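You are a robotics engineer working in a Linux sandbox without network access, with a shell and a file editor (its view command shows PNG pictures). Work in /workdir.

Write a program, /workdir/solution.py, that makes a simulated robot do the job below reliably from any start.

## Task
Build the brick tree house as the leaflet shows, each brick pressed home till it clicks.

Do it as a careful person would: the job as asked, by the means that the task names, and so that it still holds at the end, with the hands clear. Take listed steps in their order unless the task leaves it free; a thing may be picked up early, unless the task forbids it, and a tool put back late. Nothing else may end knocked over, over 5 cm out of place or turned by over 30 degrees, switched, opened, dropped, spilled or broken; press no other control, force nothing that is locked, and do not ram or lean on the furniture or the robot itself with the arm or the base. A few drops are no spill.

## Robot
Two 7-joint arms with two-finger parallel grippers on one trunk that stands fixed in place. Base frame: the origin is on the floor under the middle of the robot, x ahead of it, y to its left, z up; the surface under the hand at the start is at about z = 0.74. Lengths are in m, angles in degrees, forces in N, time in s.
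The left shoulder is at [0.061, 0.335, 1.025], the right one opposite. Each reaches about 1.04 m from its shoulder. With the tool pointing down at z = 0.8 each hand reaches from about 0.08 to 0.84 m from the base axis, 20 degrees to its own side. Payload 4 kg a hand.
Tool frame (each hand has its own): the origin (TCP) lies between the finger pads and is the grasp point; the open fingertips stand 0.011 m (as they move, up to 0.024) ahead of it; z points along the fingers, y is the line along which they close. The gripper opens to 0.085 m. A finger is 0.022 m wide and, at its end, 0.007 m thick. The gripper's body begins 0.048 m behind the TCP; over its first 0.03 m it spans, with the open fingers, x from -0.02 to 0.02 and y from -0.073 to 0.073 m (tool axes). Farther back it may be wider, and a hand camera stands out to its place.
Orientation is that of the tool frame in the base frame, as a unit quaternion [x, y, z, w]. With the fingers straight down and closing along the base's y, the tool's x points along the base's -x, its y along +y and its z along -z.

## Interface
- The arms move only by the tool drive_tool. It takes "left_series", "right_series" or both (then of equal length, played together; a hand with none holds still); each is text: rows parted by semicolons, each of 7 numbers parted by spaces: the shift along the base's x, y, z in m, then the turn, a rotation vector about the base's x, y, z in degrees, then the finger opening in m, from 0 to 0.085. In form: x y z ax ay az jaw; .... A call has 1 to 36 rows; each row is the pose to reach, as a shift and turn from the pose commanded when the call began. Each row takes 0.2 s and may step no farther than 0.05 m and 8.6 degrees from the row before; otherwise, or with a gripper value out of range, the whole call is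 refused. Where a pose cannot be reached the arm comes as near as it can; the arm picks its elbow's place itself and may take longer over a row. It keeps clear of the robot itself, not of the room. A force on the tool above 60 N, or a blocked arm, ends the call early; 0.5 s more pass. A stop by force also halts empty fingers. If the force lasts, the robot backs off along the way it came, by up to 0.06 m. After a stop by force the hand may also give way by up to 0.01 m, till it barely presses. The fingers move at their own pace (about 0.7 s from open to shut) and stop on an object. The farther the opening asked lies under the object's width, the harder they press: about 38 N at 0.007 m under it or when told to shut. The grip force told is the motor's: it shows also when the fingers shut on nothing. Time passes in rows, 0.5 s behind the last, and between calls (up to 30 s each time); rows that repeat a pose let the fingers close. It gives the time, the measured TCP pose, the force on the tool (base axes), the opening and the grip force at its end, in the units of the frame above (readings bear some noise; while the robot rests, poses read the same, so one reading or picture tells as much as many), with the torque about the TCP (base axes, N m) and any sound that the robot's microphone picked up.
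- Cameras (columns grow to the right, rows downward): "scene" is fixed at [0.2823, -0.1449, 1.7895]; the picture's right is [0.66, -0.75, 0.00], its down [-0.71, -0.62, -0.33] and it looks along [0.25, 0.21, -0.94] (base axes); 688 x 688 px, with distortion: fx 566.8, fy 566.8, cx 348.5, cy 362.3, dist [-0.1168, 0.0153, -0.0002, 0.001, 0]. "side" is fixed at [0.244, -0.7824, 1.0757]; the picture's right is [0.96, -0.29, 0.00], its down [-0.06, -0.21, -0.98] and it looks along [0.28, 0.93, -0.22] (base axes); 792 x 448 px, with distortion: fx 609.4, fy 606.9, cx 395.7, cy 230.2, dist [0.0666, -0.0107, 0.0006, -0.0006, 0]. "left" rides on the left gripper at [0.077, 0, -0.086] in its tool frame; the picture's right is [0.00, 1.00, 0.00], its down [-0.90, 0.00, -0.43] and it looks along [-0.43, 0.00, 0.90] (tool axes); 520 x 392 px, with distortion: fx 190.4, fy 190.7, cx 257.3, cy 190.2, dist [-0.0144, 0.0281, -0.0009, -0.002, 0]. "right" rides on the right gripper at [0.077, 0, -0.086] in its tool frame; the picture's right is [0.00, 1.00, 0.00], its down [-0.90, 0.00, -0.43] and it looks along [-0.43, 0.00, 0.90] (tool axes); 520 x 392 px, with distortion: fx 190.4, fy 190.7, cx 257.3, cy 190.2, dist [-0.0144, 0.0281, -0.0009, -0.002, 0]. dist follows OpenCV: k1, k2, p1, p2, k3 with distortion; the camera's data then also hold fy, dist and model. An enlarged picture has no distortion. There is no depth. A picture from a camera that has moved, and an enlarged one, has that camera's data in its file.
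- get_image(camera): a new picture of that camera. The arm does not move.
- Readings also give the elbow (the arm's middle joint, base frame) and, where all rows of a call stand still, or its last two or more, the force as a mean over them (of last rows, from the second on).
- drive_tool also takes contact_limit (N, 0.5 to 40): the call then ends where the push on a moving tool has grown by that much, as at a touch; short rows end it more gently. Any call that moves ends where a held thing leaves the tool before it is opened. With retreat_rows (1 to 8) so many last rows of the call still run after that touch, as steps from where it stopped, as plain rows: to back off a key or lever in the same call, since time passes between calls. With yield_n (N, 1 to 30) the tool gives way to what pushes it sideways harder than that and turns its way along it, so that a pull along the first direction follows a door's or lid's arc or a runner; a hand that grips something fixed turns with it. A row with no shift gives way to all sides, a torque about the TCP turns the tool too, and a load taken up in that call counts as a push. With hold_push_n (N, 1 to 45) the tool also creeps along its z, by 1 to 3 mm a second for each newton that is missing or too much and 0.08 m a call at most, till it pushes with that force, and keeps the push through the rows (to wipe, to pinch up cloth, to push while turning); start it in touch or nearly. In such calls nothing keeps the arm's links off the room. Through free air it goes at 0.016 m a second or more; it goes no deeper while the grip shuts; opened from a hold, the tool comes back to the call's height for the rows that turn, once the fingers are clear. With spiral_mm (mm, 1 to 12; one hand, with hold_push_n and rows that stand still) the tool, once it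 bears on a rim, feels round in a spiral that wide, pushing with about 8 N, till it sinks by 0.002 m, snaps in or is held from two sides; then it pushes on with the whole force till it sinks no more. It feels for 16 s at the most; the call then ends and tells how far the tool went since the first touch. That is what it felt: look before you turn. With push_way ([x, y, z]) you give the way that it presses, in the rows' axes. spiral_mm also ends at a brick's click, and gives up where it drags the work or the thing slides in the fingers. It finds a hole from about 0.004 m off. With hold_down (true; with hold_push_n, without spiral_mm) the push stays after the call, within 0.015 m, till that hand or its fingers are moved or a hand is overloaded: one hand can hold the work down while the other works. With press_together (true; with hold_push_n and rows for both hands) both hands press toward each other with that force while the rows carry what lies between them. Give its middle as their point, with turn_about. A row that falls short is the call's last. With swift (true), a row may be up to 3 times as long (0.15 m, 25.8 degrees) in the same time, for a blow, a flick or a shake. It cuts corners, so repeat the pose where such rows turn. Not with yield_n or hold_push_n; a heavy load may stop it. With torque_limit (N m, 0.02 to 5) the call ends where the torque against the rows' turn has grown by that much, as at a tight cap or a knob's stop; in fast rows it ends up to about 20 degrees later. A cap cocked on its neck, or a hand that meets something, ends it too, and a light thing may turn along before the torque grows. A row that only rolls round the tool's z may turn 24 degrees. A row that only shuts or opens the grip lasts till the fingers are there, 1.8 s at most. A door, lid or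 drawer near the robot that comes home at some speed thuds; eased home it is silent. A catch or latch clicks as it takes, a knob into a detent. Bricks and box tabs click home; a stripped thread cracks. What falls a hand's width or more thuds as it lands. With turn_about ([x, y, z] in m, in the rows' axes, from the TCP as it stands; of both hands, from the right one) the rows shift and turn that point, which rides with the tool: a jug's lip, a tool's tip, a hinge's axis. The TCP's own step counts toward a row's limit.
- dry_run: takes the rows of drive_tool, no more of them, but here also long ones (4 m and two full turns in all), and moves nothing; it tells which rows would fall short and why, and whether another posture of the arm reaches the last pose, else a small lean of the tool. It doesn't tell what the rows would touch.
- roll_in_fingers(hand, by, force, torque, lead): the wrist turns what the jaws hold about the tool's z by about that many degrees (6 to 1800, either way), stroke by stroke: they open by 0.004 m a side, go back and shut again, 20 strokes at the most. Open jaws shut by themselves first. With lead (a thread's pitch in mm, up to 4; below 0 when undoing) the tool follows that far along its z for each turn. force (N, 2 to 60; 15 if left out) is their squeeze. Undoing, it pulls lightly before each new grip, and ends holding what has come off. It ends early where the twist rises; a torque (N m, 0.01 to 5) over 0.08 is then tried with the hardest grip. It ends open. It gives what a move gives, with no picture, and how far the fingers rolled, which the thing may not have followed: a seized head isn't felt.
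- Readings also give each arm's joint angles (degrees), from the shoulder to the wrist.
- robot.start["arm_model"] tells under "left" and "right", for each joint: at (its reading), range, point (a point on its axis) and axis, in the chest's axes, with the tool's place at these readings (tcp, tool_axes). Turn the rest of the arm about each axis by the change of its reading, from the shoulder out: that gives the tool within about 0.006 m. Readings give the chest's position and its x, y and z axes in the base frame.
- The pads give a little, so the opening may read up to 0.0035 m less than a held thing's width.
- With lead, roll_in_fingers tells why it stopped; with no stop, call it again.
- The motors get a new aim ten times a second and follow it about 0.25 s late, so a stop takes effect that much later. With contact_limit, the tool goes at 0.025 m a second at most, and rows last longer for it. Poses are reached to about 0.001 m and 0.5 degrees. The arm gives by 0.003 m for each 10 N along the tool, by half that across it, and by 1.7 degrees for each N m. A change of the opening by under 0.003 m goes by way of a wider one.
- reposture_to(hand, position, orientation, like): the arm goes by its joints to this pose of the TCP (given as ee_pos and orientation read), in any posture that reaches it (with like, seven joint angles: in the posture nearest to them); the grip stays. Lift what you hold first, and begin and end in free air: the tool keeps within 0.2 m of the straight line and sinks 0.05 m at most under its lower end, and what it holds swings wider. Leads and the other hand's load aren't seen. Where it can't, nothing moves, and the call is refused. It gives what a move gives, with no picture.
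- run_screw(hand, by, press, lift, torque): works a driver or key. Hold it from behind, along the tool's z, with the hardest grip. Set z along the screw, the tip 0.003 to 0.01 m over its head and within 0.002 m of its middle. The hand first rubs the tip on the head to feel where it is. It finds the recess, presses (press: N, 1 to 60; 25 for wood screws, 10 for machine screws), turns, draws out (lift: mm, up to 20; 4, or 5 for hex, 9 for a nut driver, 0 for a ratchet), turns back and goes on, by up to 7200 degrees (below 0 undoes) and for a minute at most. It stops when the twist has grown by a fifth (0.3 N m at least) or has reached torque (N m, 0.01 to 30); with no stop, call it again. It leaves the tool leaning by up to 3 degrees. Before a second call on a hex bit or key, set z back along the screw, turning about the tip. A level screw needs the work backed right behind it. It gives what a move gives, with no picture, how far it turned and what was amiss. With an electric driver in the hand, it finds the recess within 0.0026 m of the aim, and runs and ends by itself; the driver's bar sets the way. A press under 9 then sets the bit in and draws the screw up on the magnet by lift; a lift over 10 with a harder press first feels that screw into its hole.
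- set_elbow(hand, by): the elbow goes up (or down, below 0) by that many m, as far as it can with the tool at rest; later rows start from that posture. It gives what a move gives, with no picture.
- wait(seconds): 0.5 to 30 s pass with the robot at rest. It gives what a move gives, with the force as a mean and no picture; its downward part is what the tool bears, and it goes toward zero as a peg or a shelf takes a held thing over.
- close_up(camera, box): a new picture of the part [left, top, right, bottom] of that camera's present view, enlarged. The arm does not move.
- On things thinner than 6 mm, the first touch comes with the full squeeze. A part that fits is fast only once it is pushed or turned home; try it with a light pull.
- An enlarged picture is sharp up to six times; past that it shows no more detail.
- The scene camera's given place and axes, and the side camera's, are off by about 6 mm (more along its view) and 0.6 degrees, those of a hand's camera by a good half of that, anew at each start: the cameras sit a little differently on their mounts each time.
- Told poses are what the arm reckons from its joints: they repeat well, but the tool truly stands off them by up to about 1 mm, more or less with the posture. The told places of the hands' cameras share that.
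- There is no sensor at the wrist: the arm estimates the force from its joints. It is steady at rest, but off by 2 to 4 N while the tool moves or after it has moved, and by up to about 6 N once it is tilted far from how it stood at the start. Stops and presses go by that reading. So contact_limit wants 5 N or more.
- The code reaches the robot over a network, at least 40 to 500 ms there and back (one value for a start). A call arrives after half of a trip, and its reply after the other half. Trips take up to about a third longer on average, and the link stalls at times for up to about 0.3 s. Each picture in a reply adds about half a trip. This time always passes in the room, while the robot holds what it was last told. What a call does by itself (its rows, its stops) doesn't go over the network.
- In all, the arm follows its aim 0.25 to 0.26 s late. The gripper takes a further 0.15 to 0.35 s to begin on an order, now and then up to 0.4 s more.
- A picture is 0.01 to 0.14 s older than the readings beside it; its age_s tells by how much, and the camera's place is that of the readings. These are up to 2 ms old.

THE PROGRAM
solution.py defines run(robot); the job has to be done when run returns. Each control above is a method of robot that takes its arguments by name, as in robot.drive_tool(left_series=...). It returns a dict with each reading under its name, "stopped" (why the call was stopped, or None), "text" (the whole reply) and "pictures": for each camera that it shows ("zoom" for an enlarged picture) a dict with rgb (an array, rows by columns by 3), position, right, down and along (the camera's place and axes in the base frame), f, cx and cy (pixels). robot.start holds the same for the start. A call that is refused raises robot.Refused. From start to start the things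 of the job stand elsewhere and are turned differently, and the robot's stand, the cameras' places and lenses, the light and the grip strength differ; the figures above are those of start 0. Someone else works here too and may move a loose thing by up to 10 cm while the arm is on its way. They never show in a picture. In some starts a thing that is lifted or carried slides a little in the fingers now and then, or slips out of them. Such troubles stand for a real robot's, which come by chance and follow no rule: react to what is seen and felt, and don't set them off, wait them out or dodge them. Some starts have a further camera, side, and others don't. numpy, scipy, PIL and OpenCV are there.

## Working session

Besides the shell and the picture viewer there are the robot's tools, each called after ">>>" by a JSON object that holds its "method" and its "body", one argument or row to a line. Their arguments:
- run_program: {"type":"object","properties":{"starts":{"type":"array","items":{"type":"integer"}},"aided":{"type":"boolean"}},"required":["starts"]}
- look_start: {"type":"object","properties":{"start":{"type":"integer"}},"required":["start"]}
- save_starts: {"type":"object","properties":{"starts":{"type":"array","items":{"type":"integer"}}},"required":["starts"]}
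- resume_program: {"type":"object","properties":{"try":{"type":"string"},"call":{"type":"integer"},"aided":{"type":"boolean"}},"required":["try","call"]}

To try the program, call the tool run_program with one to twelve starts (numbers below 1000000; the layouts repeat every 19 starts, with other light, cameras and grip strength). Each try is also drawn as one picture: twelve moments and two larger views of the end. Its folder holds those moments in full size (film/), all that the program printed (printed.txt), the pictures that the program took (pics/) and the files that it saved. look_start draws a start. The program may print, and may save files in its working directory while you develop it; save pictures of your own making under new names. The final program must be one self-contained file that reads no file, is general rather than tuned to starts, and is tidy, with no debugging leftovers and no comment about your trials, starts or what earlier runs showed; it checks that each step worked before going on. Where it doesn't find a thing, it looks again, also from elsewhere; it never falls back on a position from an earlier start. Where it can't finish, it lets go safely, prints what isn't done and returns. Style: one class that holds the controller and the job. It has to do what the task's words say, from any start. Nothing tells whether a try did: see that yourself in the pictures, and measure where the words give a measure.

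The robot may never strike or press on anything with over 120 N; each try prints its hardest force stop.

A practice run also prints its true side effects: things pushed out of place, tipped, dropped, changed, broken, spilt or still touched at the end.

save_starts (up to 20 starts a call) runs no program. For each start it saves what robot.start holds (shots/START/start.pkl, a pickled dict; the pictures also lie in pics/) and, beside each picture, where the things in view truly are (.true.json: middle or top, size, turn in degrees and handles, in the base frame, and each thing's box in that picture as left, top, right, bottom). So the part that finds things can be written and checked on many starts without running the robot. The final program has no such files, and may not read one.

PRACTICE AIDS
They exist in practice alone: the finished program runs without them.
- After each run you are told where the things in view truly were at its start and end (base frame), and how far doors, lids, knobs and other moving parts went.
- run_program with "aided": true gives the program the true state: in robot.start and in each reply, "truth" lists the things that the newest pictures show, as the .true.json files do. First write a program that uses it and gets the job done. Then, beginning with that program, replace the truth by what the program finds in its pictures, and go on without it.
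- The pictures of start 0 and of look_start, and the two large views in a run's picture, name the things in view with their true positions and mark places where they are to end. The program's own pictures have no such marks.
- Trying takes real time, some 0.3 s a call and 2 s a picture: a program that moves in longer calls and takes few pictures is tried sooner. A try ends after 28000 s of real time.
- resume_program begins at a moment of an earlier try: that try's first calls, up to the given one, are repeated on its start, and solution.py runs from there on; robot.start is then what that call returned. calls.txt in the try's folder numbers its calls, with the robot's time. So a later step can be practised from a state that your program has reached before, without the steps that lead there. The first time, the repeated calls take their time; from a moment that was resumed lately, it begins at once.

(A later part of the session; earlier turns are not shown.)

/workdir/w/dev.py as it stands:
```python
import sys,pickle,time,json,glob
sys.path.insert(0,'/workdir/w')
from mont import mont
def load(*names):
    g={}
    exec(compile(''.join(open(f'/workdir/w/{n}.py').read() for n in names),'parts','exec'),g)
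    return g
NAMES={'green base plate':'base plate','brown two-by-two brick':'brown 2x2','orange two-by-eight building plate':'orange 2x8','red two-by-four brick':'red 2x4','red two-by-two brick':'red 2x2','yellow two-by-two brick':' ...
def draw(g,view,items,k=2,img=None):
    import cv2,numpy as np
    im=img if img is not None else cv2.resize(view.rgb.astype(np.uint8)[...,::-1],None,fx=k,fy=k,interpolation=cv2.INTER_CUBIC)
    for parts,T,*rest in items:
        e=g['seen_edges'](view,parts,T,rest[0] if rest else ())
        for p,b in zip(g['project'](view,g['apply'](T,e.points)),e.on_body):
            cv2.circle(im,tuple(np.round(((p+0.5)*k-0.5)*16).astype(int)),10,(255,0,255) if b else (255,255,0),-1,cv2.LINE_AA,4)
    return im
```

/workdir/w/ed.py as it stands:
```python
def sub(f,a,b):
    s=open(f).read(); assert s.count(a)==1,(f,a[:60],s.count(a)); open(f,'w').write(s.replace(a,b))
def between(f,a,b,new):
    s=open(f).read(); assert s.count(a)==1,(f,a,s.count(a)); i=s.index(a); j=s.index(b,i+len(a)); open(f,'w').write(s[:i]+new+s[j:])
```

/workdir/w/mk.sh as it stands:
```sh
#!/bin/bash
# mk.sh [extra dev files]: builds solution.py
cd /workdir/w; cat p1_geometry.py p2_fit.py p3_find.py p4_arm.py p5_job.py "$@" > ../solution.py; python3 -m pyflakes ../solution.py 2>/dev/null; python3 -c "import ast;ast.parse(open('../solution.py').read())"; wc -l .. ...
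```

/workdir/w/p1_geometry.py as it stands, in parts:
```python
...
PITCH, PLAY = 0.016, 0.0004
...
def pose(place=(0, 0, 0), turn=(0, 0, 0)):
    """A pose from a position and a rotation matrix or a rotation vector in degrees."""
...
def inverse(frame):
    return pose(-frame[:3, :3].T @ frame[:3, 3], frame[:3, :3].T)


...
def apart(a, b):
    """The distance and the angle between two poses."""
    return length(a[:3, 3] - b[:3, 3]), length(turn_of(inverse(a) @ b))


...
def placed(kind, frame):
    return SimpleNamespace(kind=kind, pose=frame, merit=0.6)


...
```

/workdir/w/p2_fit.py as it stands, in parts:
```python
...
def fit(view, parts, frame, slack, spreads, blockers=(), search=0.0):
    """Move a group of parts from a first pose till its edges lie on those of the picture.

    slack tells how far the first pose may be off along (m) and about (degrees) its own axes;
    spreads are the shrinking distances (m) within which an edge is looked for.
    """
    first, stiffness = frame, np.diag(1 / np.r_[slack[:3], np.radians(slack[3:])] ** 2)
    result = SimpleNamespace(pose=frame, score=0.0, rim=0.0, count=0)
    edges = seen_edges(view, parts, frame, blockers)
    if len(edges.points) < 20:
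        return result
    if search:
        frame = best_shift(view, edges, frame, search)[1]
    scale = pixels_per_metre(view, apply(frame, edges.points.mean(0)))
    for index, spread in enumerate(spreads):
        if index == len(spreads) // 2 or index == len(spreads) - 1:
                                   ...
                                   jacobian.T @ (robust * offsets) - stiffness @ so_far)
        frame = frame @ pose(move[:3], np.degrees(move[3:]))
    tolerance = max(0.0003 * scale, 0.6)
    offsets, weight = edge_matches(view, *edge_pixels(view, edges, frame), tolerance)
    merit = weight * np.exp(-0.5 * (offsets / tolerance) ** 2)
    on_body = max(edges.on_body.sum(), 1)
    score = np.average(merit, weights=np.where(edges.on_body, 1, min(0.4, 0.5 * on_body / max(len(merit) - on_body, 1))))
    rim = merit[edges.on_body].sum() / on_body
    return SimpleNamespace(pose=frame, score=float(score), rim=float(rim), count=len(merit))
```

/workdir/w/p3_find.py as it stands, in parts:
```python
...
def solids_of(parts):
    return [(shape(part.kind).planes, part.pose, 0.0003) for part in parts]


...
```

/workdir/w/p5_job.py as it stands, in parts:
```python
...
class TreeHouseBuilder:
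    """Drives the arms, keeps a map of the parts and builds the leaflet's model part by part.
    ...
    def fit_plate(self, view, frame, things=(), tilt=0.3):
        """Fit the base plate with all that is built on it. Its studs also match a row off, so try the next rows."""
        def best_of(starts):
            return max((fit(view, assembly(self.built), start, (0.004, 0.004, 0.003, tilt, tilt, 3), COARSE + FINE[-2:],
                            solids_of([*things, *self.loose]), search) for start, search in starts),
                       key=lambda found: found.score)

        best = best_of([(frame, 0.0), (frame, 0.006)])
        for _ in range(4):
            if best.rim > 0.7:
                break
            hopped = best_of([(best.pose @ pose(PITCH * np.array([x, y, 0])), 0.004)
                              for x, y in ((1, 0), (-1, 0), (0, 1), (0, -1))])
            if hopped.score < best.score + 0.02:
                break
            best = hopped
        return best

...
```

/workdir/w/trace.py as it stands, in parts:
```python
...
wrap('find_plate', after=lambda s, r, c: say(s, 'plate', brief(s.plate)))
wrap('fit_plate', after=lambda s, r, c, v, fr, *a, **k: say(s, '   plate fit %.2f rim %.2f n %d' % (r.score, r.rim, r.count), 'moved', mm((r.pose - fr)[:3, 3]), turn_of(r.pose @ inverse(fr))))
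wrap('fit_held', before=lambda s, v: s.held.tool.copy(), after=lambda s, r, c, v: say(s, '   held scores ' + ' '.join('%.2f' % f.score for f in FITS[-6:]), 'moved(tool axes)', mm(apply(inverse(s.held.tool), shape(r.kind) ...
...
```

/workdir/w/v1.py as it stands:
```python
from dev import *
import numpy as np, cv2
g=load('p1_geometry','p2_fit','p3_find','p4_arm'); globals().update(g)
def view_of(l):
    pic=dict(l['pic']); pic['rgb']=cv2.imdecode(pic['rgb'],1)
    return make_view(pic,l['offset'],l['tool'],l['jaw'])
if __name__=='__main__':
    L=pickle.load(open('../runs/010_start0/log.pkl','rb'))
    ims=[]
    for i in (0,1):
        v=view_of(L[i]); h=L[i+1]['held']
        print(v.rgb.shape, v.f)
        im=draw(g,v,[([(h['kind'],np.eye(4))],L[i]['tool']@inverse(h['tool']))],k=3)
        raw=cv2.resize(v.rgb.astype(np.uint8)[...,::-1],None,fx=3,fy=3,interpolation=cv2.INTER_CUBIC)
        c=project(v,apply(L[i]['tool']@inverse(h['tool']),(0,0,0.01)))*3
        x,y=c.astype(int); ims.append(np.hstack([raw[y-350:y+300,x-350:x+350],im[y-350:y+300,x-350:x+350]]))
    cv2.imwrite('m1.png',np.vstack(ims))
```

```bash
cd /workdir/runs/021_start48; sed -n '/PROUD 1 /,/PROUD 3 /p' trace.txt | cut -c1-200; sed -n '/PROUD 11 /,/TAKE green 2x6/p' trace.txt | cut -c1-330
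```

```text
  230 c152    PROUD 1 0.08 scores ['0.74', '0.74'] clicks 2 real 488 cpu 45
  236 c155    pic 32 inspect left [710. 241. 761.] 0.13
  236 c155     fresh: brown 2x2@[707 237 761] tilt0 yaw22 m0.82 | missing 0
  236 c155  TAKE brown 2x2@[707 237 761] tilt0 yaw22 m0.82 left lean 0 gripcost 0.0 cost 0.4 open 0.048 SEAT 2
  245 c163    pic 33 align left [561. 120. 803.] 0.12
  245 c163     held scores 0.73 0.73 0.72 0.74 0.54 0.73 moved(tool axes) [ 1.6 -0.7 -0.9] [ 0.4  0.3 -0.1]
  245 c163     plate fit 0.70 rim 0.70 n 830 moved [1.9 0.8 0.2] [ 0.1 -0.  -0. ]
  245 c163     GAUGE align 2 off(tool xy) 0.22 -1.61 beside 1.68 above 30.44 30.55 turn [0.1 0.3 0.1]
  248 c164     drive engage left to [556.3 113.3 815.4] err [ 0.6  0.3 -0. ] 0.1deg F [0.6, -0.5, -1.0] T [0.14, 0.1, 0.04] w 0.0317 J   []
  250 c165     drive engage left to [554.2 112.2 808.6] err [ 0.6 -0.2  1.3] 0.1deg F [-1.3, -0.7, 4.5] T [0.14, -0.1, 0.15] w 0.0317 J   []
  250 c166    pic 34 engage left [562. 119. 775.] 0.12
  250 c166     held scores 0.75 0.75 0.75 0.76 0.46 0.75 moved(tool axes) [ 0.1 -0.1 -0.4] [-0.2  0.2 -0. ]
  250 c166     plate fit 0.71 rim 0.71 n 725 moved [-0.3  0.  -0. ] [0.1 0.1 0. ]
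  250 c166     GAUGE engage 2 off(tool xy) -0.12 0.10 beside 0.19 above 3.17 3.26 turn [-0.3  0.  -0.2]
  250 c166    press seat [554.8 111.9 806.6]
  252 c167     drive press left to [553.4 112.5 803.8] err [ 1.3 -0.5  5.6] 0.3deg F [-1.7, -0.4, 10.8] T [0.14, -0.02, 0.12] w 0.0317 J   []
  253 c168     drive press left to [552.6 112.9 799.8] err [ 1.8 -1.   6.8] 0.7deg F [-1.5, -1.5, 11.7] T [0.29, -0.08, 0.15] w 0.0317 J   ['heard: click']
  254 c169     drive press left to [554.8 111.9 804.6] err [-0.2  0.   2. ] 0.1deg F [-1.5, -1.4, 4.4] T [0.32, -0.19, 0.29] w 0.0317 J   []
  254 c169    PRESSED 2 sunk 0.0 F 12 grip 35.9 clicked
  258 c174    pic 35 proud left [556. 114. 787.] 0.15
  258 c174     plate fit 0.73 rim 0.75 n 1176 moved [ 0.2  0.1 -0.2] [-0.2  0.1  0.1]
  258 c174    PROUD 2 2.48 scores ['0.62', '0.62'] clicks 3 real 537 cpu 47
  262 c177    pic 36 inspect left [525. 373. 761.] 0.13
  262 c177     fresh: brown 2x2@[521 368 761] tilt0 yaw33 m0.77 | missing 0
  262 c177  TAKE brown 2x2@[521 368 761] tilt0 yaw33 m0.77 left lean 0 gripcost 0.0 cost 0.3 open 0.048 SEAT 3
  273 c185    pic 37 align left [633. 187. 803.] 0.12
  273 c185     held scores 0.73 0.73 0.73 0.74 0.44 0.73 moved(tool axes) [ 3.2 -0.6 -1.3] [-0.2  0.2  0.7]
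  273 c185     plate fit 0.60 rim 0.57 n 841 moved [-0.2 -0.   0. ] [-0.1 -0.1 -0.1]
  273 c185     GAUGE align 3 off(tool xy) 3.64 -0.16 beside 3.77 above 31.00 31.14 turn [-0.1  0.4  0.7]
  276 c186     drive engage left to [624.2 179.3 814.9] err [-0.1  0.2 -0.3] 0.4deg F [-1.8, 1.7, -0.8] T [-0.33, -0.26, 0.18] w 0.0317 J   []
  278 c187     drive engage left to [622.1 178.1 808.1] err [1.2 0.4 2.8] 0.6deg F [0.0, 1.8, 2.2] T [-0.1, -0.02, 0.15] w 0.0317 J   []
  278 c188    pic 38 engage left [631. 185. 776.] 0.12
  278 c188     held scores 0.68 0.68 0.68 0.71 0.40 0.47 moved(tool axes) [-0.2 -0.3 -0.1] [-0.  -0.1 -0. ]
  278 c188     plate fit 0.62 rim 0.60 n 721 moved [-0.3  0.  -0.1] [ 0.1  0.  -0. ]
  278 c188     GAUGE engage 3 off(tool xy) 0.77 -0.17 beside 0.85 above 4.32 4.47 turn [-0.5  0.   0.2]
  280 c189     drive engage left to [622.1 178.1 813.9] err [0.8 0.3 0.2] 0.6deg F [-1.1, 1.8, -1.3] T [-0.37, -0.18, -0.01] w 0.0317 J   []
  282 c190     drive engage left to [621.8 177.3 807.9] err [0.7 0.2 2.8] 0.3deg F [-3.2, 1.1, 4.0] T [-0.09, -0.11, 0.2] w 0.0317 J   []
  282 c191    pic 39 engage left [629. 185. 776.] 0.12
  282 c191     held scores 0.71 0.71 0.70 0.71 0.44 0.70 moved(tool axes) [-0.1  0.2 -0.1] [-0.1 -0.  -0.1]
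  282 c191     plate fit 0.63 rim 0.61 n 719 moved [-1.1  0.2 -0.2] [0.  0.1 0.3]
  282 c191     GAUGE engage 3 off(tool xy) -0.14 0.95 beside 0.95 above 4.41 4.47 turn [ 0.  -0.2  0. ]
  284 c192     drive engage left to [621.8 177.3 813.7] err [0.3 0.4 0.4] 0.3deg F [-1.3, -0.4, -2.5] T [-0.04, -0.12, -0.02] w 0.0317 J   []
  286 c193     drive engage left to [621.2 178.  807.7] err [0.9 0.2 2. ] 0.3deg F [-0.7, -1.1, 1.6] T [0.07, -0.29, 0.07] w 0.0317 J   []
  286 c194    pic 40 engage left [629. 185. 775.] 0.12
  286 c194     held scores 0.71 0.71 0.71 0.72 0.44 0.71 moved(tool axes) [ 0.1  0.1 -0.1] [-0.   0.2 -0. ]
  286 c194     plate fit 0.65 rim 0.64 n 716 moved [0.2 0.  0.1] [ 0.   0.  -0.1]
  286 c194     GAUGE engage 3 off(tool xy) 0.00 0.16 beside 0.17 above 3.43 3.47 turn [-0.1 -0.  -0.1]
  286 c194    press seat [621.8 177.9 806.3]
  288 c195     drive press left to [620.3 178.3 803.5] err [ 1.7 -0.1  5.7] 0.5deg F [-2.1, -0.7, 7.6] T [0.1, -0.43, 0.15] w 0.0317 J   []
  290 c196     drive press left to [619.5 178.5 799.5] err [ 2.5 -0.4  6.9] 0.6deg F [-3.0, 0.4, 10.2] T [-0.11, -0.36, 0.05] w 0.0317 J   ['heard: click']
  291 c197     drive press left to [621.8 177.9 804.4] err [0.4 0.1 2.1] 0.3deg F [-3.0, 0.6, 3.4] T [-0.12, -0.44, 0.04] w 0.0317 J   []
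  291 c197    PRESSED 3 sunk -0.1 F 10 grip 35.7 clicked
  295 c202    pic 41 proud left [624. 181. 787.] 0.15
  295 c202     plate fit 0.69 rim 0.67 n 1754 moved [0.  0.1 0.1] [-0.2  0.1  0.1]
  295 c202    PROUD 3 0.30 scores ['0.67', '0.67'] clicks 4 real 610 cpu 51
  573 c403    PROUD 11 -1.03 scores ['0.73', '0.71'] clicks 12 real 1112 cpu 75
  576 c406    pic 76 inspect left [821. 185. 761.] 0.18
  576 c406     fresh: green 2x6@[819 181 761] tilt0 yaw75 m0.68 | missing 0
  576 c406  DRAG green 2x6@[819 181 761] tilt0 yaw75 m0.68 [-116.3  148.8   -0. ]
  584 c408     drive drag left to [810.2 183.3 822.7] err [ 1.2 -0.5  0.1] 0.4deg F [-2.0, 1.7, -0.1] T [-0.24, -0.46, 0.06] w 0.0 J   []
  585 c409     drive drag left to [810.2 183.3 822.7] err [ 1.  -0.5 -0.2] 0.4deg F [-2.0, 1.7, -0.5] T [-0.26, -0.39, 0.04] w 0.0 J   []
  588 c410     drive drag left to [810.2 183.3 781.7] err [ 1.5  0.1 16.5] 0.7deg F [-0.3, 1.2, -0.2] T [-0.2, -0.28, 0.1] w 0.0 J  stopped in row 12 (left hand): the force on the tool changed by as much as was asked; the commanded pose now l []
  595 c412     drive drag left to [695.4 332.2 798.2] err [  2.5  -3.3 -22.1] 0.3deg F [2.1, -2.1, 5.8] T [-0.23, -0.39, 0.07] w 0.0 J   []
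  596 c413     drive drag left to [697.9 328.9 816.1] err [-3.2  2.9 -7.4] 0.8deg F [-1.3, -0.3, -2.0] T [0.08, -0.19, 0.07] w 0.0 J   []
  598 c414     drive drag left to [697.9 328.9 816.1] err [0.4 0.5 0.5] 0.4deg F [-1.3, -0.1, -2.0] T [-0.1, -0.31, -0.04] w 0.0 J   []
  601 c417    pic 77 inspect left [707. 327. 761.] 0.18
  601 c417     fresh:  | missing 1
  606 c420    pic 78 take_stock left [707. 327. 751.] 0.32
  606 c420     fresh:  | missing 1
  615 c424    pic 79 take_stock left [623. 390. 751.] 0.32
  615 c424     fresh:  | missing 1
  618 c427    pic 80 take_stock left [803. 390. 751.] 0.32
  618 c427     fresh:  | missing 1
  630 c430    pic 81 take_stock left [830. 209. 751.] 0.19
  630 c430     fresh: green 2x6@[819 188 761] tilt0 yaw75 m0.78 | missing 0
  638 c433    pic 82 inspect left [819. 188. 761.] 0.18
  638 c433     fresh: green 2x6@[819 188 761] tilt0 yaw75 m0.73 | missing 0
  638 c433  DRAG green 2x6@[819 188 761] tilt0 yaw75 m0.73 [-116.2  141.6   -0. ]
  644 c435     drive drag left to [810.1 190.5 822.7] err [-0.2  0.2  0.4] 0.1deg F [-1.3, 1.1, -0.2] T [-0.17, -0.27, -0.02] w 0.0 J   []
  645 c436     drive drag left to [810.1 190.5 822.7] err [-0.1  0.1  0.5] 0.2deg F [-1.4, 1.3, -0.1] T [-0.21, -0.26, -0.06] w 0.0 J   []
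  648 c437     drive drag left to [810.1 190.5 781.7] err [ 0.5  0.4 16.4] 0.2deg F [-2.9, 2.1, -0.7] T [-0.4, -0.58, 0.01] w 0.0 J  stopped in row 12 (left hand): the force on the tool changed by as much as was asked; the commanded pose now l []
  655 c439     drive drag left to [694.4 332.5 798.1] err [  3.6  -3.9 -22.1] 0.8deg F [3.3, -4.2, 9.1] T [-0.07, -0.12, 0.17] w 0.0 J   []
  656 c440     drive drag left to [698.  328.6 816. ] err [-3.9  3.5 -7.1] 0.8deg F [-1.0, -0.3, -2.2] T [0.05, -0.32, 0.01] w 0.0 J   []
  658 c441     drive drag left to [698.  328.6 816. ] err [-0.2  0.8 -0.4] 0.2deg F [-0.3, 1.1, -1.7] T [-0.18, -0.23, -0.12] w 0.0 J   []
  661 c444    pic 83 inspect left [707. 326. 761.] 0.18
  661 c444     fresh:  | missing 1
  666 c447    pic 84 take_stock left [707. 326. 751.] 0.32
  666 c447     fresh:  | missing 1
  675 c451    pic 85 take_stock left [623. 390. 751.] 0.32
  675 c451     fresh:  | missing 1
  678 c454    pic 86 take_stock left [803. 390. 751.] 0.32
  678 c454     fresh: green 2x2@[824 221 761] tilt0 yaw75 m0.51 | missing 1
  691 c457    pic 87 take_stock left [623. 150. 751.] 0.32
  691 c457     fresh: green 2x2@[738 101 761] tilt0 yaw15 m0.72 | missing 1
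  695 c460    pic 88 take_stock left [819. 177. 751.] 0.19
  695 c460     fresh: green 2x6@[816 190 761] tilt0 yaw75 m0.76 | missing 0
  704 c463    pic 89 inspect left [816. 190. 761.] 0.18
  704 c463     fresh: green 2x6@[816 190 761] tilt0 yaw75 m0.74 | missing 0
  704 c463  DRAG green 2x6@[816 190 761] tilt0 yaw75 m0.74 [-113.1  140.3   -0. ]
  711 c465     drive drag left to [812.1 190.4 822.7] err [-0.2  0.3  0.3] 0.2deg F [-2.0, -1.8, 0.2] T [0.27, -0.45, 0.1] w 0.0 J   []
  712 c466     drive drag left to [812.1 190.4 822.7] err [-0.4  0.2 -0.3] 0.1deg F [-2.4, -1.5, 0.3] T [0.16, -0.45, 0.25] w 0.0 J   []
  715 c467     drive drag left to [812.1 190.4 781.7] err [-0.4  0.5  0.1] 0.1deg F [-1.0, 2.2, -0.3] T [-0.34, -0.22, 0.0] w 0.0 J   []
  717 c468     drive drag left to [812.1 190.4 821.7] err [-0.2  0.3  0.3] 0.1deg F [0.0, 1.0, 0.5] T [-0.13, -0.16, -0.08] w 0.0 J   []
  719 c471    pic 90 inspect left [816. 190. 761.] 0.18
  719 c471     fresh:  | missing 1
  727 c474    pic 91 take_stock left [816. 190. 751.] 0.32
  727 c474     fresh: green 2x2@[738 100 761] tilt0 yaw15 m0.64; green 2x6@[750 218 761] tilt0 yaw70 m0.57 | missing 0
  745 c477    pic 92 inspect left [750. 218. 761.] 0.18
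  745 c477     fresh: green 2x6@[750 218 761] tilt0 yaw70 m0.67 | missing 0
  745 c477  TAKE green 2x6@[750 218 761] tilt0 yaw70 m0.67 left lean 0 gripcost 0.0 cost 0.7 open 0.048 SEAT 12
```

```bash
cd /workdir/runs/021_start48; grep -n "lined up\|GAUGE none\|plate fit 0.[1-4]" trace.txt | cut -c1-200; cat printed.txt | head; n=$(grep -n "plate fit 0.13" trace.txt | head -1 | cut -d: -f1); sed -n "$((n-6)),$((n+12))p" trace.txt | cut -c1-200; grep -c "GAUGE align 0" trace.txt; grep "GAUGE align" trace.txt | awk '{print $5}' | uniq -c | tr '\n' ';'; cat /workdir/w/v3.py
```

```text
43:  128 c67      plate fit 0.14 rim 0.13 n 2174 moved [ 5.1  0.2 -1.9] [-1.3  1.1 -0.7]
Trying again: the brown 2x2 can't be lined up.
The tree house is built: every part clicked home and was seen in its place.
real 1548 cpu 159 sim 860 pics 106 calls 558
1
      1 0;      7 1;      1 2;      1 3;      1 4;      1 5;      1 6;      1 7;      1 8;      1 9;      1 10;      1 11;      1 12;      1 13;      1 14;# v3.py run idx...: pictures with the fitted held part and model drawn in
from v1 import *
L=pickle.load(open('../runs/%s/log.pkl'%sys.argv[1],'rb')); ims=[]
for i in map(int,sys.argv[2:]):
    l=L[i]; v=view_of(l); n=L[min(i+1,len(L)-1)]
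    items=[]; bl=[]
    if l['held']:
        h=l['held']; f=fit(v,[(h['kind'],np.eye(4))],l['tool']@inverse(h['tool']),(0.005,0.002,0.005,1,8,1),COARSE+FINE[-2:],(),0.003)
        items.append(([(h['kind'],np.eye(4))],f.pose)); bl=solids_of([placed(h['kind'],f.pose)])
    if l['plate'] is not None:
        b=l['built']+(l['tag']=='proud')
        p=fit(v,assembly(b),l['plate'],(0.004,0.004,0.003,0.3,0.3,3),COARSE+FINE[-2:],bl,0.004); items.append((assembly(b),p.pose,bl))
    im=draw(g,v,items,k=1.5); cv2.putText(im,'%d %s'%(i,l['tag']),(5,20),0,0.7,(0,0,255),2); ims.append(im)
while len(ims)%2: ims.append(ims[0]*0)
cv2.imwrite('m1.png',np.vstack([np.hstack(ims[i:i+2]) for i in range(0,len(ims),2)]))sed: invalid option -- '6'
Usage: sed [OPTION]... {script-only-if-no-other-script} [input-file]...

  -n, --quiet, --silent
                 suppress automatic printing of pattern space
      --debug
                 annotate program execution
  -e script, --expression=script
                 add the script to the commands to be executed
  -f script-file, --file=script-file
                 add the contents of script-file to the commands to be executed
  --follow-symlinks
                 follow symlinks when processing in place
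  -i[SUFFIX], --in-place[=SUFFIX]
                 edit files in place (makes backup if SUFFIX supplied)
  -l N, --line-length=N
                 specify the desired line-wrap length for the 'l' command
  --posix
                 disable all GNU extensions.
  -E, -r, --regexp-extended
                 use extended regular expressions in the script
                 (for portability use POSIX -E).
  -s, --separate
                 consider files as separate rather than as a single,
                 continuous long stream.
      --sandbox
                 operate in sandbox mode (disable e/r/w commands).
  -u, --unbuffered
                 load minimal amounts of data from the input files and flush
                 the output buffers more often
  -z, --null-data
                 separate lines by NUL characters
      --help     display this help and exit
      --version  output version information and exit

If no -e, --expression, -f, or --file option is given, then the first
non-option argument is taken as the sed script to interpret.  All
remaining arguments are names of input files; if no input files are
specified, then the standard input is read.

GNU sed home page: <https://www.gnu.org/software/sed/>.
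General help using GNU software: <https://www.gnu.org/gethelp/>.
```

```bash
cd /workdir/w; cat v4.py; timeout 200 python3 v3.py 021_start41 48 49 52 58
```

```text
# v4.py run idx...: raw pictures next to colour masks
from v1 import *
L=pickle.load(open('../runs/%s/log.pkl'%sys.argv[1],'rb')); ims=[]
COL={'red':(0,0,255),'brown':(30,70,120),'orange':(0,140,255),'yellow':(0,255,255),'light green':(100,255,150),'green':(0,150,0),'blue':(255,0,0)}
for i in map(int,sys.argv[2:]):
    v=view_of(L[i]); im=v.rgb.astype(np.uint8)[...,::-1].copy(); m=np.full_like(im,200)
    for c,k in v.masks.items(): m[k]=COL[c]
    m[v.hidden]=0
    cv2.putText(im,'%d %s'%(i,L[i]['tag']),(5,20),0,0.7,(0,0,255),2); ims.append(np.hstack([im,m]))
while len(ims)%2: ims.append(ims[0]*0)
cv2.imwrite('m1.png',np.vstack([np.hstack(ims[i:i+2]) for i in range(0,len(ims),2)]))
```

View /workdir/w/m1.png

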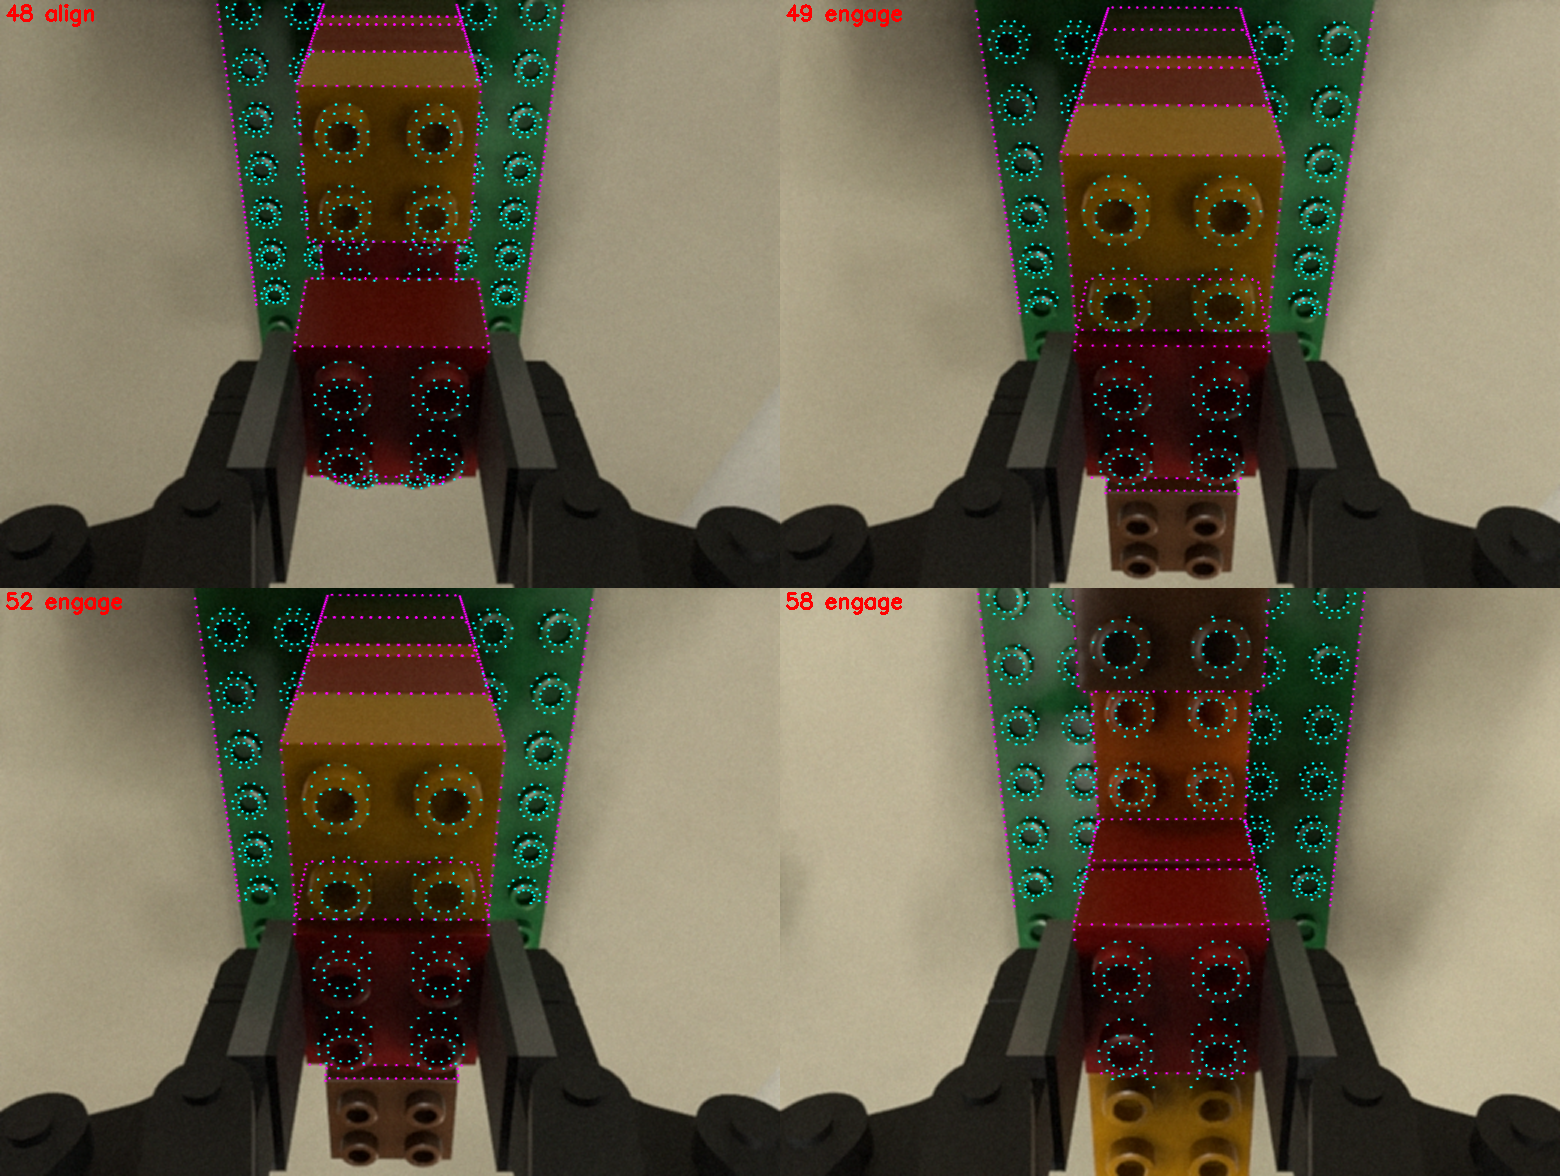

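```bash
cd /workdir/runs/021_start48; sed -n '/PROUD 0 /,/PROUD 1 /p' trace.txt | grep -v "drive" | cut -c1-160
```

```text
  164 c95     PROUD 0 0.73 scores ['0.68', '0.69'] clicks 1 real 351 cpu 39
  168 c98     pic 21 inspect left [505. 524. 761.] 0.13
  168 c98      fresh: brown 2x2@[501 520 761] tilt0 yaw-10 m0.74 | missing 0
  168 c98   TAKE brown 2x2@[501 520 761] tilt0 yaw-10 m0.74 left lean 0 gripcost 0.0 cost 0.3 open 0.048 SEAT 1
  178 c106    pic 22 align left [631. 188. 784.] 0.12
  178 c106     held scores 0.71 0.71 0.71 0.72 0.41 0.71 moved(tool axes) [ 2.1 -0.3 -0.7] [0.2 0.3 0. ]
  178 c106     plate fit 0.70 rim 0.77 n 771 moved [11.4 11.2 -0.2] [-0.  -0.1  0. ]
  178 c106     GAUGE align 1 off(tool xy) -13.65 -0.38 beside 13.63 above 30.46 30.60 turn [0.2 0.4 0.3]
  180 c109    pic 23 align left [641. 197. 782.] 0.12
  180 c109     held scores 0.70 0.70 0.70 0.71 0.44 0.71 moved(tool axes) [ 0.3 -0.4  0. ] [0.1 0.1 0. ]
  180 c109     plate fit 0.71 rim 0.70 n 565 moved [-11.5 -10.9  -0.2] [-0.  -0.   0.1]
  180 c109     GAUGE align 1 off(tool xy) 16.52 -0.54 beside 16.62 above 29.21 29.25 turn [ 0.1  0.  -0.2]
  182 c112    pic 24 align left [630. 186. 782.] 0.12
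  182 c112     held scores 0.69 0.69 0.68 0.69 0.41 0.68 moved(tool axes) [0.1 0.4 0.1] [ 0.  -0.1  0.1]
  182 c112     plate fit 0.72 rim 0.79 n 768 moved [11.8 10.9  0.2] [ 0.  -0.1 -0.1]
  182 c112     GAUGE align 1 off(tool xy) -15.43 -0.52 beside 15.36 above 29.13 29.17 turn [ 0.  -0.1 -0.1]
  185 c115    pic 25 align left [641. 197. 783.] 0.12
  185 c115     held scores 0.70 0.70 0.69 0.70 0.43 0.69 moved(tool axes) [-0.  -0.6 -0.2] [ 0. -0.  0.]
  185 c115     plate fit 0.72 rim 0.74 n 563 moved [-11.9 -11.1  -0.2] [-0.   0.1  0.1]
  185 c115     GAUGE align 1 off(tool xy) 16.69 -0.67 beside 16.78 above 29.92 29.96 turn [0.1 0.1 0.1]
  187 c118    pic 26 align left [629. 186. 783.] 0.12
  187 c118     held scores 0.72 0.72 0.71 0.73 0.43 0.33 moved(tool axes) [ 0.2  0.2 -0. ] [ 0.1 -0.  -0. ]
  187 c118     plate fit 0.74 rim 0.79 n 767 moved [11.7 11.2  0.4] [-0.1  0.  -0.1]
  187 c118     GAUGE align 1 off(tool xy) -16.07 -0.41 beside 16.04 above 29.98 30.04 turn [ 0.   0.2 -0. ]
  189 c121    pic 27 align left [642. 197. 783.] 0.12
  189 c121     held scores 0.69 0.69 0.68 0.70 0.43 0.69 moved(tool axes) [-0.5 -0.3  0.1] [ 0.   0.2 -0. ]
  189 c121     plate fit 0.71 rim 0.72 n 570 moved [-11.6 -11.1  -0.5] [ 0.1 -0.1  0. ]
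  189 c121     GAUGE align 1 off(tool xy) 16.38 0.26 beside 16.50 above 30.20 30.32 turn [-0.1  0.3 -0. ]
  189 c121    FREE brown 2x2 0.0317 [634.7 189.8 818.2] None None
  201 c130    pic 28 inspect left [583. 290. 761.] 0.13
  201 c130     fresh: brown 2x2@[581 291 761] tilt0 yaw-20 m0.78 | missing 0
  201 c130  TAKE brown 2x2@[581 291 761] tilt0 yaw-20 m0.78 left lean 0 gripcost 0.0 cost 0.5 open 0.048 SEAT 1
  213 c138    pic 29 align left [616. 174. 783.] 0.12
  213 c138     held scores 0.69 0.69 0.68 0.69 0.43 0.66 moved(tool axes) [ 0.2  1.2 -1. ] [-0.   0.7 -0.1]
  213 c138     plate fit 0.88 rim 0.95 n 725 moved [-1.1 -1.   0.4] [-0.1  0.1 -0. ]
  213 c138     GAUGE align 1 off(tool xy) -1.18 1.52 beside 1.95 above 30.59 30.79 turn [ 0.   0.7 -0.1]
  217 c141    pic 30 engage left [617. 173. 755.] 0.12
  217 c141     held scores 0.73 0.73 0.64 0.65 0.41 0.72 moved(tool axes) [ 0.3  0.  -1. ] [-0.  -1.9  0.2]
  217 c141     plate fit 0.89 rim 0.97 n 659 moved [-0.3  0.1 -0. ] [-0.  0.  0.]
  217 c141     GAUGE engage 1 off(tool xy) -0.37 0.04 beside 0.38 above 3.40 3.97 turn [-0.2 -1.9 -0. ]
  217 c141    press seat [623.8 178.6 786.7]
  225 c147    PRESSED 1 sunk -0.3 F 28 grip 35.7 clicked
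  230 c152    pic 31 proud left [622. 180. 768.] 0.15
  230 c152     plate fit 0.87 rim 0.94 n 1193 moved [ 0.7 -0.4  0. ] [ 0.1 -0.1 -0. ]
  230 c152    PROUD 1 0.08 scores ['0.74', '0.74'] clicks 2 real 488 cpu 45
```

```bash
cd /workdir/runs/021_start48; sed -n '/DRAG base/,/PROUD 0 /p' trace.txt | grep -v "drive" | cut -c1-160; cd /workdir/w; python3 - <<'P'
import pickle,numpy as np
L=pickle.load(open('../runs/021_start48/log.pkl','rb'))
for i in range(15,32): 
    p=L[i]['plate']; print(i,L[i]['tag'],np.round(p[:3,3]*1000,1),round(np.degrees(np.arctan2(p[1,0],p[0,0])),1), np.round(L[i]['tool'][:3,3]*1000))
P
timeout 200 python3 v3.py 021_start48 20 22 23 29
```

```text
  110 c57   DRAG base plate@[536 158 755] tilt1 yaw57 m0.60 [52.3 -7.6 -0. ]
  128 c67     pic 15 find_plate left [588. 149. 755.] 0.3
  128 c67      plate fit 0.14 rim 0.13 n 2174 moved [ 5.1  0.2 -1.9] [-1.3  1.1 -0.7]
  128 c67      plate fit 0.69 rim 0.81 n 2179 moved [0.1 0.2 4.6] [ 0.6 -0.6 -0.6]
  128 c67      plate fit 0.69 rim 0.81 n 2179 moved [0.1 0.2 4.6] [ 0.6 -0.6 -0.6]
  128 c67      plate fit 0.69 rim 0.81 n 2179 moved [ 1.5 -1.2  4.6] [ 0.6 -0.6  2. ]
  128 c67      plate fit 0.69 rim 0.81 n 2179 moved [ 1.5 -1.2  4.6] [ 0.6 -0.6  2. ]
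  128 c67      plate fit 0.69 rim 0.81 n 2180 moved [1.5 0.2 4.6] [ 0.6 -0.6 -3.2]
  128 c67      plate fit 0.69 rim 0.81 n 2179 moved [1.5 0.3 4.6] [ 0.4 -0.6 -3.1]
  128 c67   plate base plate@[590 147 756] tilt1 yaw44 m0.60
  134 c70     pic 16 inspect left [694. 356. 761.] 0.13
  134 c70      fresh: brown 2x2@[690 350 761] tilt0 yaw67 m0.72 | missing 0
  134 c70   TAKE brown 2x2@[690 350 761] tilt0 yaw67 m0.72 left lean 0 gripcost 0.0 cost 0.3 open 0.048 SEAT 0
  143 c78     pic 17 align left [563. 120. 783.] 0.12
  143 c78      held scores 0.74 0.74 0.73 0.74 0.45 0.74 moved(tool axes) [ 1.9 -0.9 -0.4] [-0.1  0.2  0.3]
  143 c78      plate fit 0.83 rim 0.89 n 761 moved [-0.1  0.4 -0. ] [-0.1  0.2  0.1]
  143 c78      GAUGE align 0 off(tool xy) 1.65 0.03 beside 2.04 above 29.98 30.20 turn [-0.4  0.4  0.6]
  148 c81     pic 18 engage left [561. 120. 757.] 0.12
  148 c81      held scores 0.64 0.64 0.63 0.64 0.38 0.32 moved(tool axes) [ 0.2  0.1 -0.9] [ 0.3 -1.  -0.1]
  148 c81      plate fit 0.82 rim 0.87 n 685 moved [ 0.2 -0.1 -0.1] [-0.1  0.3 -0. ]
  148 c81      GAUGE engage 0 off(tool xy) 0.30 -0.77 beside 0.90 above 4.60 4.81 turn [ 0.2 -0.5 -0.3]
  152 c84     pic 19 engage left [562. 119. 756.] 0.12
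  152 c84      held scores 0.67 0.67 0.66 0.67 0.42 0.66 moved(tool axes) [-0.1 -0.3 -0.2] [ 0.1  0.  -0. ]
  152 c84      plate fit 0.84 rim 0.91 n 676 moved [-0.1 -0.   0.1] [-0.   0.1 -0. ]
  152 c84      GAUGE engage 0 off(tool xy) -0.18 0.01 beside 0.19 above 3.73 3.87 turn [0.2 0.2 0.1]
  152 c84     press seat [553.9 111.4 787.2]
  160 c90     PRESSED 0 sunk -0.1 F 27 grip 35.6 clicked
  164 c95     pic 20 proud left [555. 114. 768.] 0.15
  164 c95      plate fit 0.79 rim 0.83 n 1194 moved [-0.4  0.2 -0.1] [-0.1  0.1  0. ]
  164 c95     PROUD 0 0.73 scores ['0.68', '0.69'] clicks 1 real 351 cpu 39
15 find_plate [588.5 149.5 751.9] 57.1 [551. 150. 949.]
16 inspect [589.7 147.  752.3] 43.8 [713. 348. 808.]
17 align [589.7 147.  752.3] 43.8 [555. 113. 818.]
18 engage [589.7 147.3 752.3] 43.9 [554. 112. 792.]
19 engage [589.8 147.2 752.2] 43.8 [554. 111. 791.]
20 proud [589.7 147.2 752.3] 43.8 [566. 126. 827.]
21 inspect [589.3 147.4 752.2] 43.8 [525. 521. 808.]
22 align [589.3 147.4 752.2] 43.8 [624. 181. 818.]
23 align [600.8 158.5 752. ] 43.8 [634. 191. 817.]
24 align [589.3 147.7 751.8] 43.9 [623. 180. 817.]
25 align [601.1 158.6 752. ] 43.8 [634. 190. 818.]
26 align [589.2 147.5 751.8] 43.9 [622. 179. 818.]
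27 align [600.9 158.8 752.2] 43.8 [635. 190. 818.]
28 inspect [589.3 147.7 751.8] 43.8 [601. 283. 808.]
29 align [589.3 147.7 751.8] 43.8 [624. 181. 818.]
30 engage [588.2 146.7 752.2] 43.8 [624. 179. 790.]
31 proud [587.9 146.7 752.2] 43.8 [611. 169. 827.]
```

View /workdir/w/m1.png

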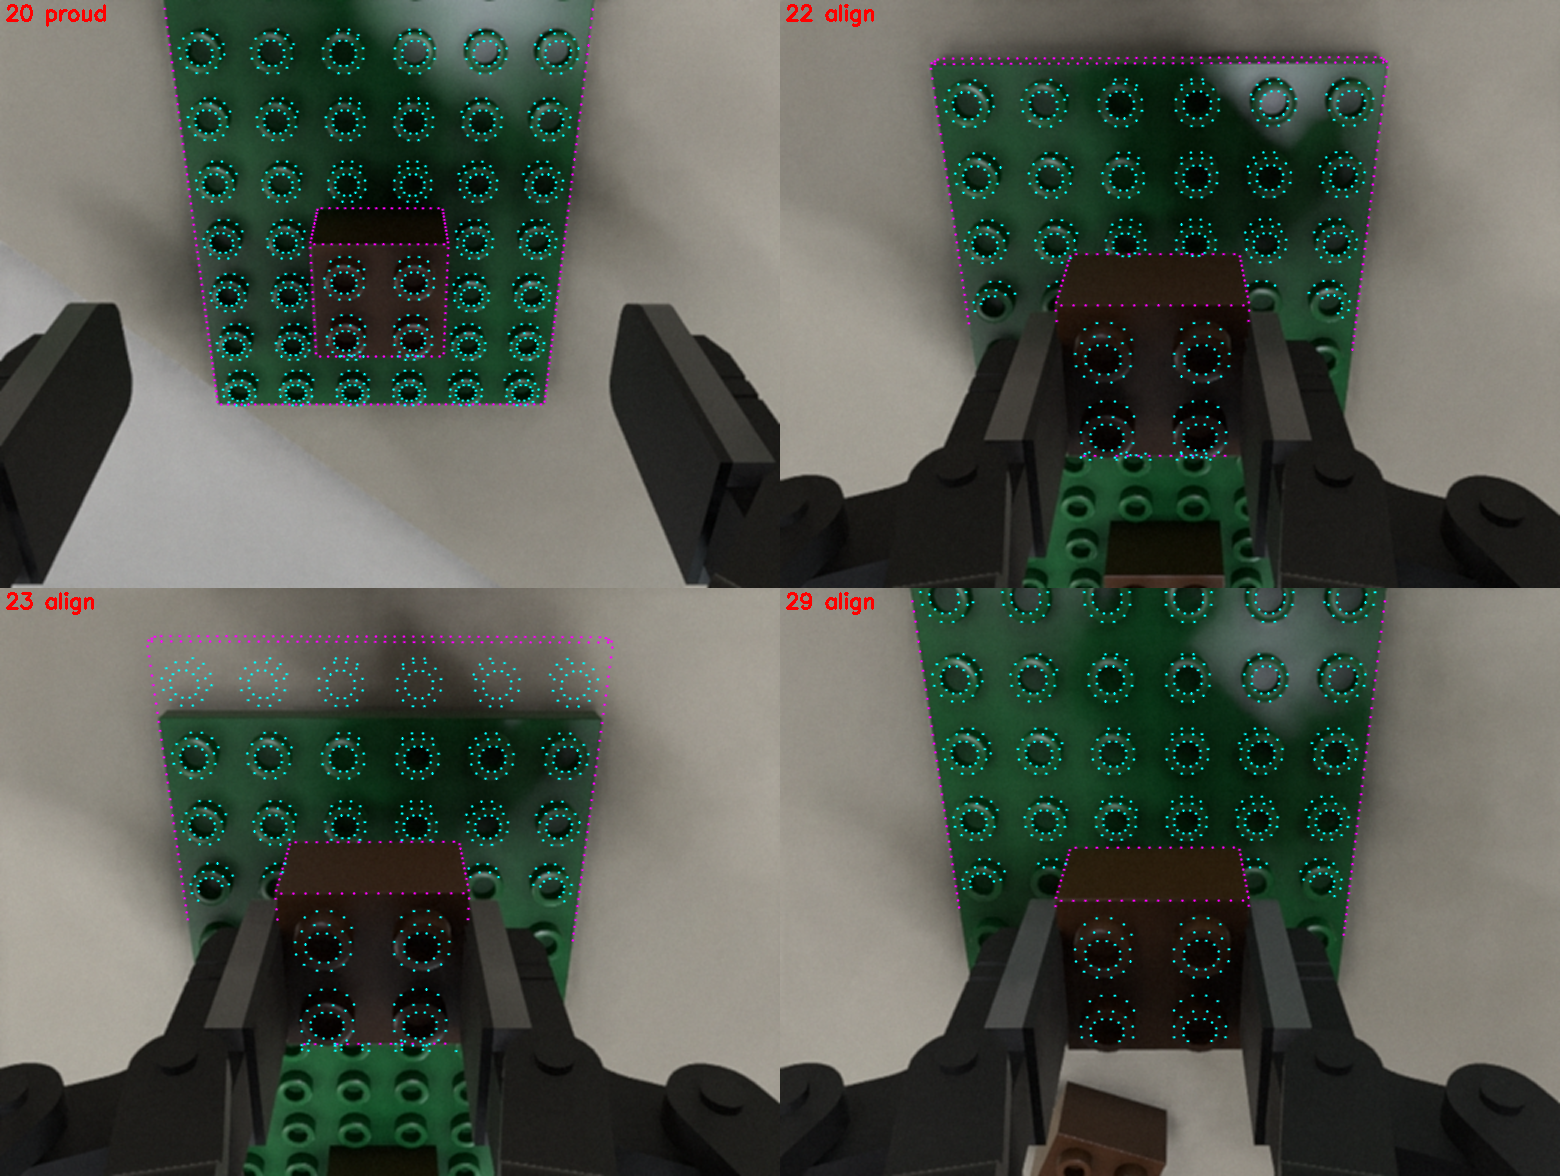

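```bash
cd /workdir/w; cat v1.py; cp p*.py bak/; python3 - <<'P'
from ed import *
sub('p2_fit.py','result = SimpleNamespace(pose=frame, score=0.0, rim=0.0, count=0)','result = SimpleNamespace(pose=frame, score=0.0, rim=0.0, support=0.0)')
sub('p2_fit.py','''    return SimpleNamespace(pose=frame, score=float(score), rim=float(rim), count=len(merit))''',
'''    return SimpleNamespace(pose=frame, score=float(score), rim=float(rim), support=float((score - 0.35) * on_body))''')
sub('p2_fit.py','''    spreads are the shrinking distances (m) within which an edge is looked for.
''','''    spreads are the shrinking distances (m) within which an edge is looked for. The result's score
    is the share of edges found, rim that of the bodies' edges; its support also grows with their number.
''')
sub('p5_job.py','''                            solids_of([*things, *self.loose]), search) for start, search in starts),
                       key=lambda found: found.score)
''','''                            solids_of([*things, *self.loose]), search) for start, search in starts),
                       key=lambda found: found.support)
''')
sub('p5_job.py','if hopped.score < best.score + 0.02:','if hopped.support < best.support + 4:')
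sub('trace.py',"'   plate fit %.2f rim %.2f n %d' % (r.score, r.rim, r.count)","'   plate fit %.2f rim %.2f n %d' % (r.score, r.rim, r.support)")
P
grep -n "\.count" p*.py; cat > t12.py <<'P'
from v1 import *
import glob
for d in sys.argv[1:]:
    L=pickle.load(open('../runs/%s/log.pkl'%d,'rb')); out=[]; bad=[]; n=0; amb=0
    for i,l in enumerate(L):
        if l['tag'] not in('align','proud') or i+1>=len(L): continue
        b=TreeHouseBuilder.__new__(TreeHouseBuilder); b.built=l['built']; b.loose=[placed(k,p) for k,p in l['loose']]
        v=view_of(l); things=[placed(l['held']['kind'],l['tool']@inverse(l['held']['tool']))] if l['held'] else []
        prior=l['plate']; r=b.fit_plate(v,prior,things); n+=1
        if apart(r.pose,prior)[0]>0.007: bad.append((i,l['tag'],'jump',round(r.score,2)))
        s=(-1)**n; q=b.fit_plate(v,prior@pose((s*PITCH,0,0)),things)
        if apart(q.pose,r.pose)[0]>0.005: out.append('%d%s:%d(%.2f/%.2f %.0f/%.0f)'%(i,l['tag'][0],l['built'],q.rim,r.rim,q.support,r.support))
    print(d,n,'JUMPS',bad,'\n   not recovered',' '.join(out),flush=True)
P
./mk.sh; (timeout 550 python3 t12.py 021_start48 021_start41 > a.txt &  timeout 550 python3 t12.py 021_start51 021_start58 > b.txt; wait); cat a.txt b.txt
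```

```text
from dev import *
import numpy as np, cv2
g=load('p1_geometry','p2_fit','p3_find','p4_arm'); globals().update(g)
def view_of(l):
    pic=dict(l['pic']); pic['rgb']=cv2.imdecode(pic['rgb'],1)
    return make_view(pic,l['offset'],l['tool'],l['jaw'])
if __name__=='__main__':
    L=pickle.load(open('../runs/010_start0/log.pkl','rb'))
    ims=[]
    for i in (0,1):
        v=view_of(L[i]); h=L[i+1]['held']
        print(v.rgb.shape, v.f)
        im=draw(g,v,[([(h['kind'],np.eye(4))],L[i]['tool']@inverse(h['tool']))],k=3)
        raw=cv2.resize(v.rgb.astype(np.uint8)[...,::-1],None,fx=3,fy=3,interpolation=cv2.INTER_CUBIC)
        c=project(v,apply(L[i]['tool']@inverse(h['tool']),(0,0,0.01)))*3
        x,y=c.astype(int); ims.append(np.hstack([raw[y-350:y+300,x-350:x+350],im[y-350:y+300,x-350:x+350]]))
    cv2.imwrite('m1.png',np.vstack(ims))
1732 ../solution.pyTraceback (most recent call last):
  File "/workdir/w/t12.py", line 7, in <module>
    b=TreeHouseBuilder.__new__(TreeHouseBuilder); b.built=l['built']; b.loose=[placed(k,p) for k,p in l['loose']]
      ^^^^^^^^^^^^^^^^
NameError: name 'TreeHouseBuilder' is not defined
Traceback (most recent call last):
  File "/workdir/w/t12.py", line 7, in <module>
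    b=TreeHouseBuilder.__new__(TreeHouseBuilder); b.built=l['built']; b.loose=[placed(k,p) for k,p in l['loose']]
      ^^^^^^^^^^^^^^^^
NameError: name 'TreeHouseBuilder' is not defined
```

```bash
cd /workdir/w; sed -i "s/'p4_arm'); globals/'p4_arm','p5_job'); globals/" v1.py; (timeout 550 python3 t12.py 021_start48 021_start41 > a.txt &  timeout 550 python3 t12.py 021_start51 021_start58 > b.txt; wait); cat a.txt b.txt
```

```text
021_start48 35 JUMPS [(23, 'align', 'jump', 0.7), (25, 'align', 'jump', 0.72), (27, 'align', 'jump', 0.71)] 
   not recovered 17a:0(0.89/0.89 39/39) 23a:1(0.62/0.70 17/56) 25a:1(0.61/0.74 16/58) 27a:1(0.61/0.72 17/56) 29a:1(0.95/0.95 41/41) 47a:5(0.80/0.80 54/54) 49p:5(0.72/0.80 61/77)
021_start41 34 JUMPS [] 
   not recovered 16a:0(0.80/0.72 32/64) 20a:1(0.96/0.96 46/46) 32a:4(0.83/0.72 61/83)
021_start51 29 JUMPS [] 
   not recovered 16a:0(0.81/0.91 35/89) 20a:1(0.97/0.97 48/48) 37a:5(0.88/0.87 71/71) 39p:5(0.77/0.90 74/98)
021_start58 32 JUMPS [] 
   not recovered 17a:0(0.94/0.94 45/45) 40a:5(0.81/0.81 62/62)
```

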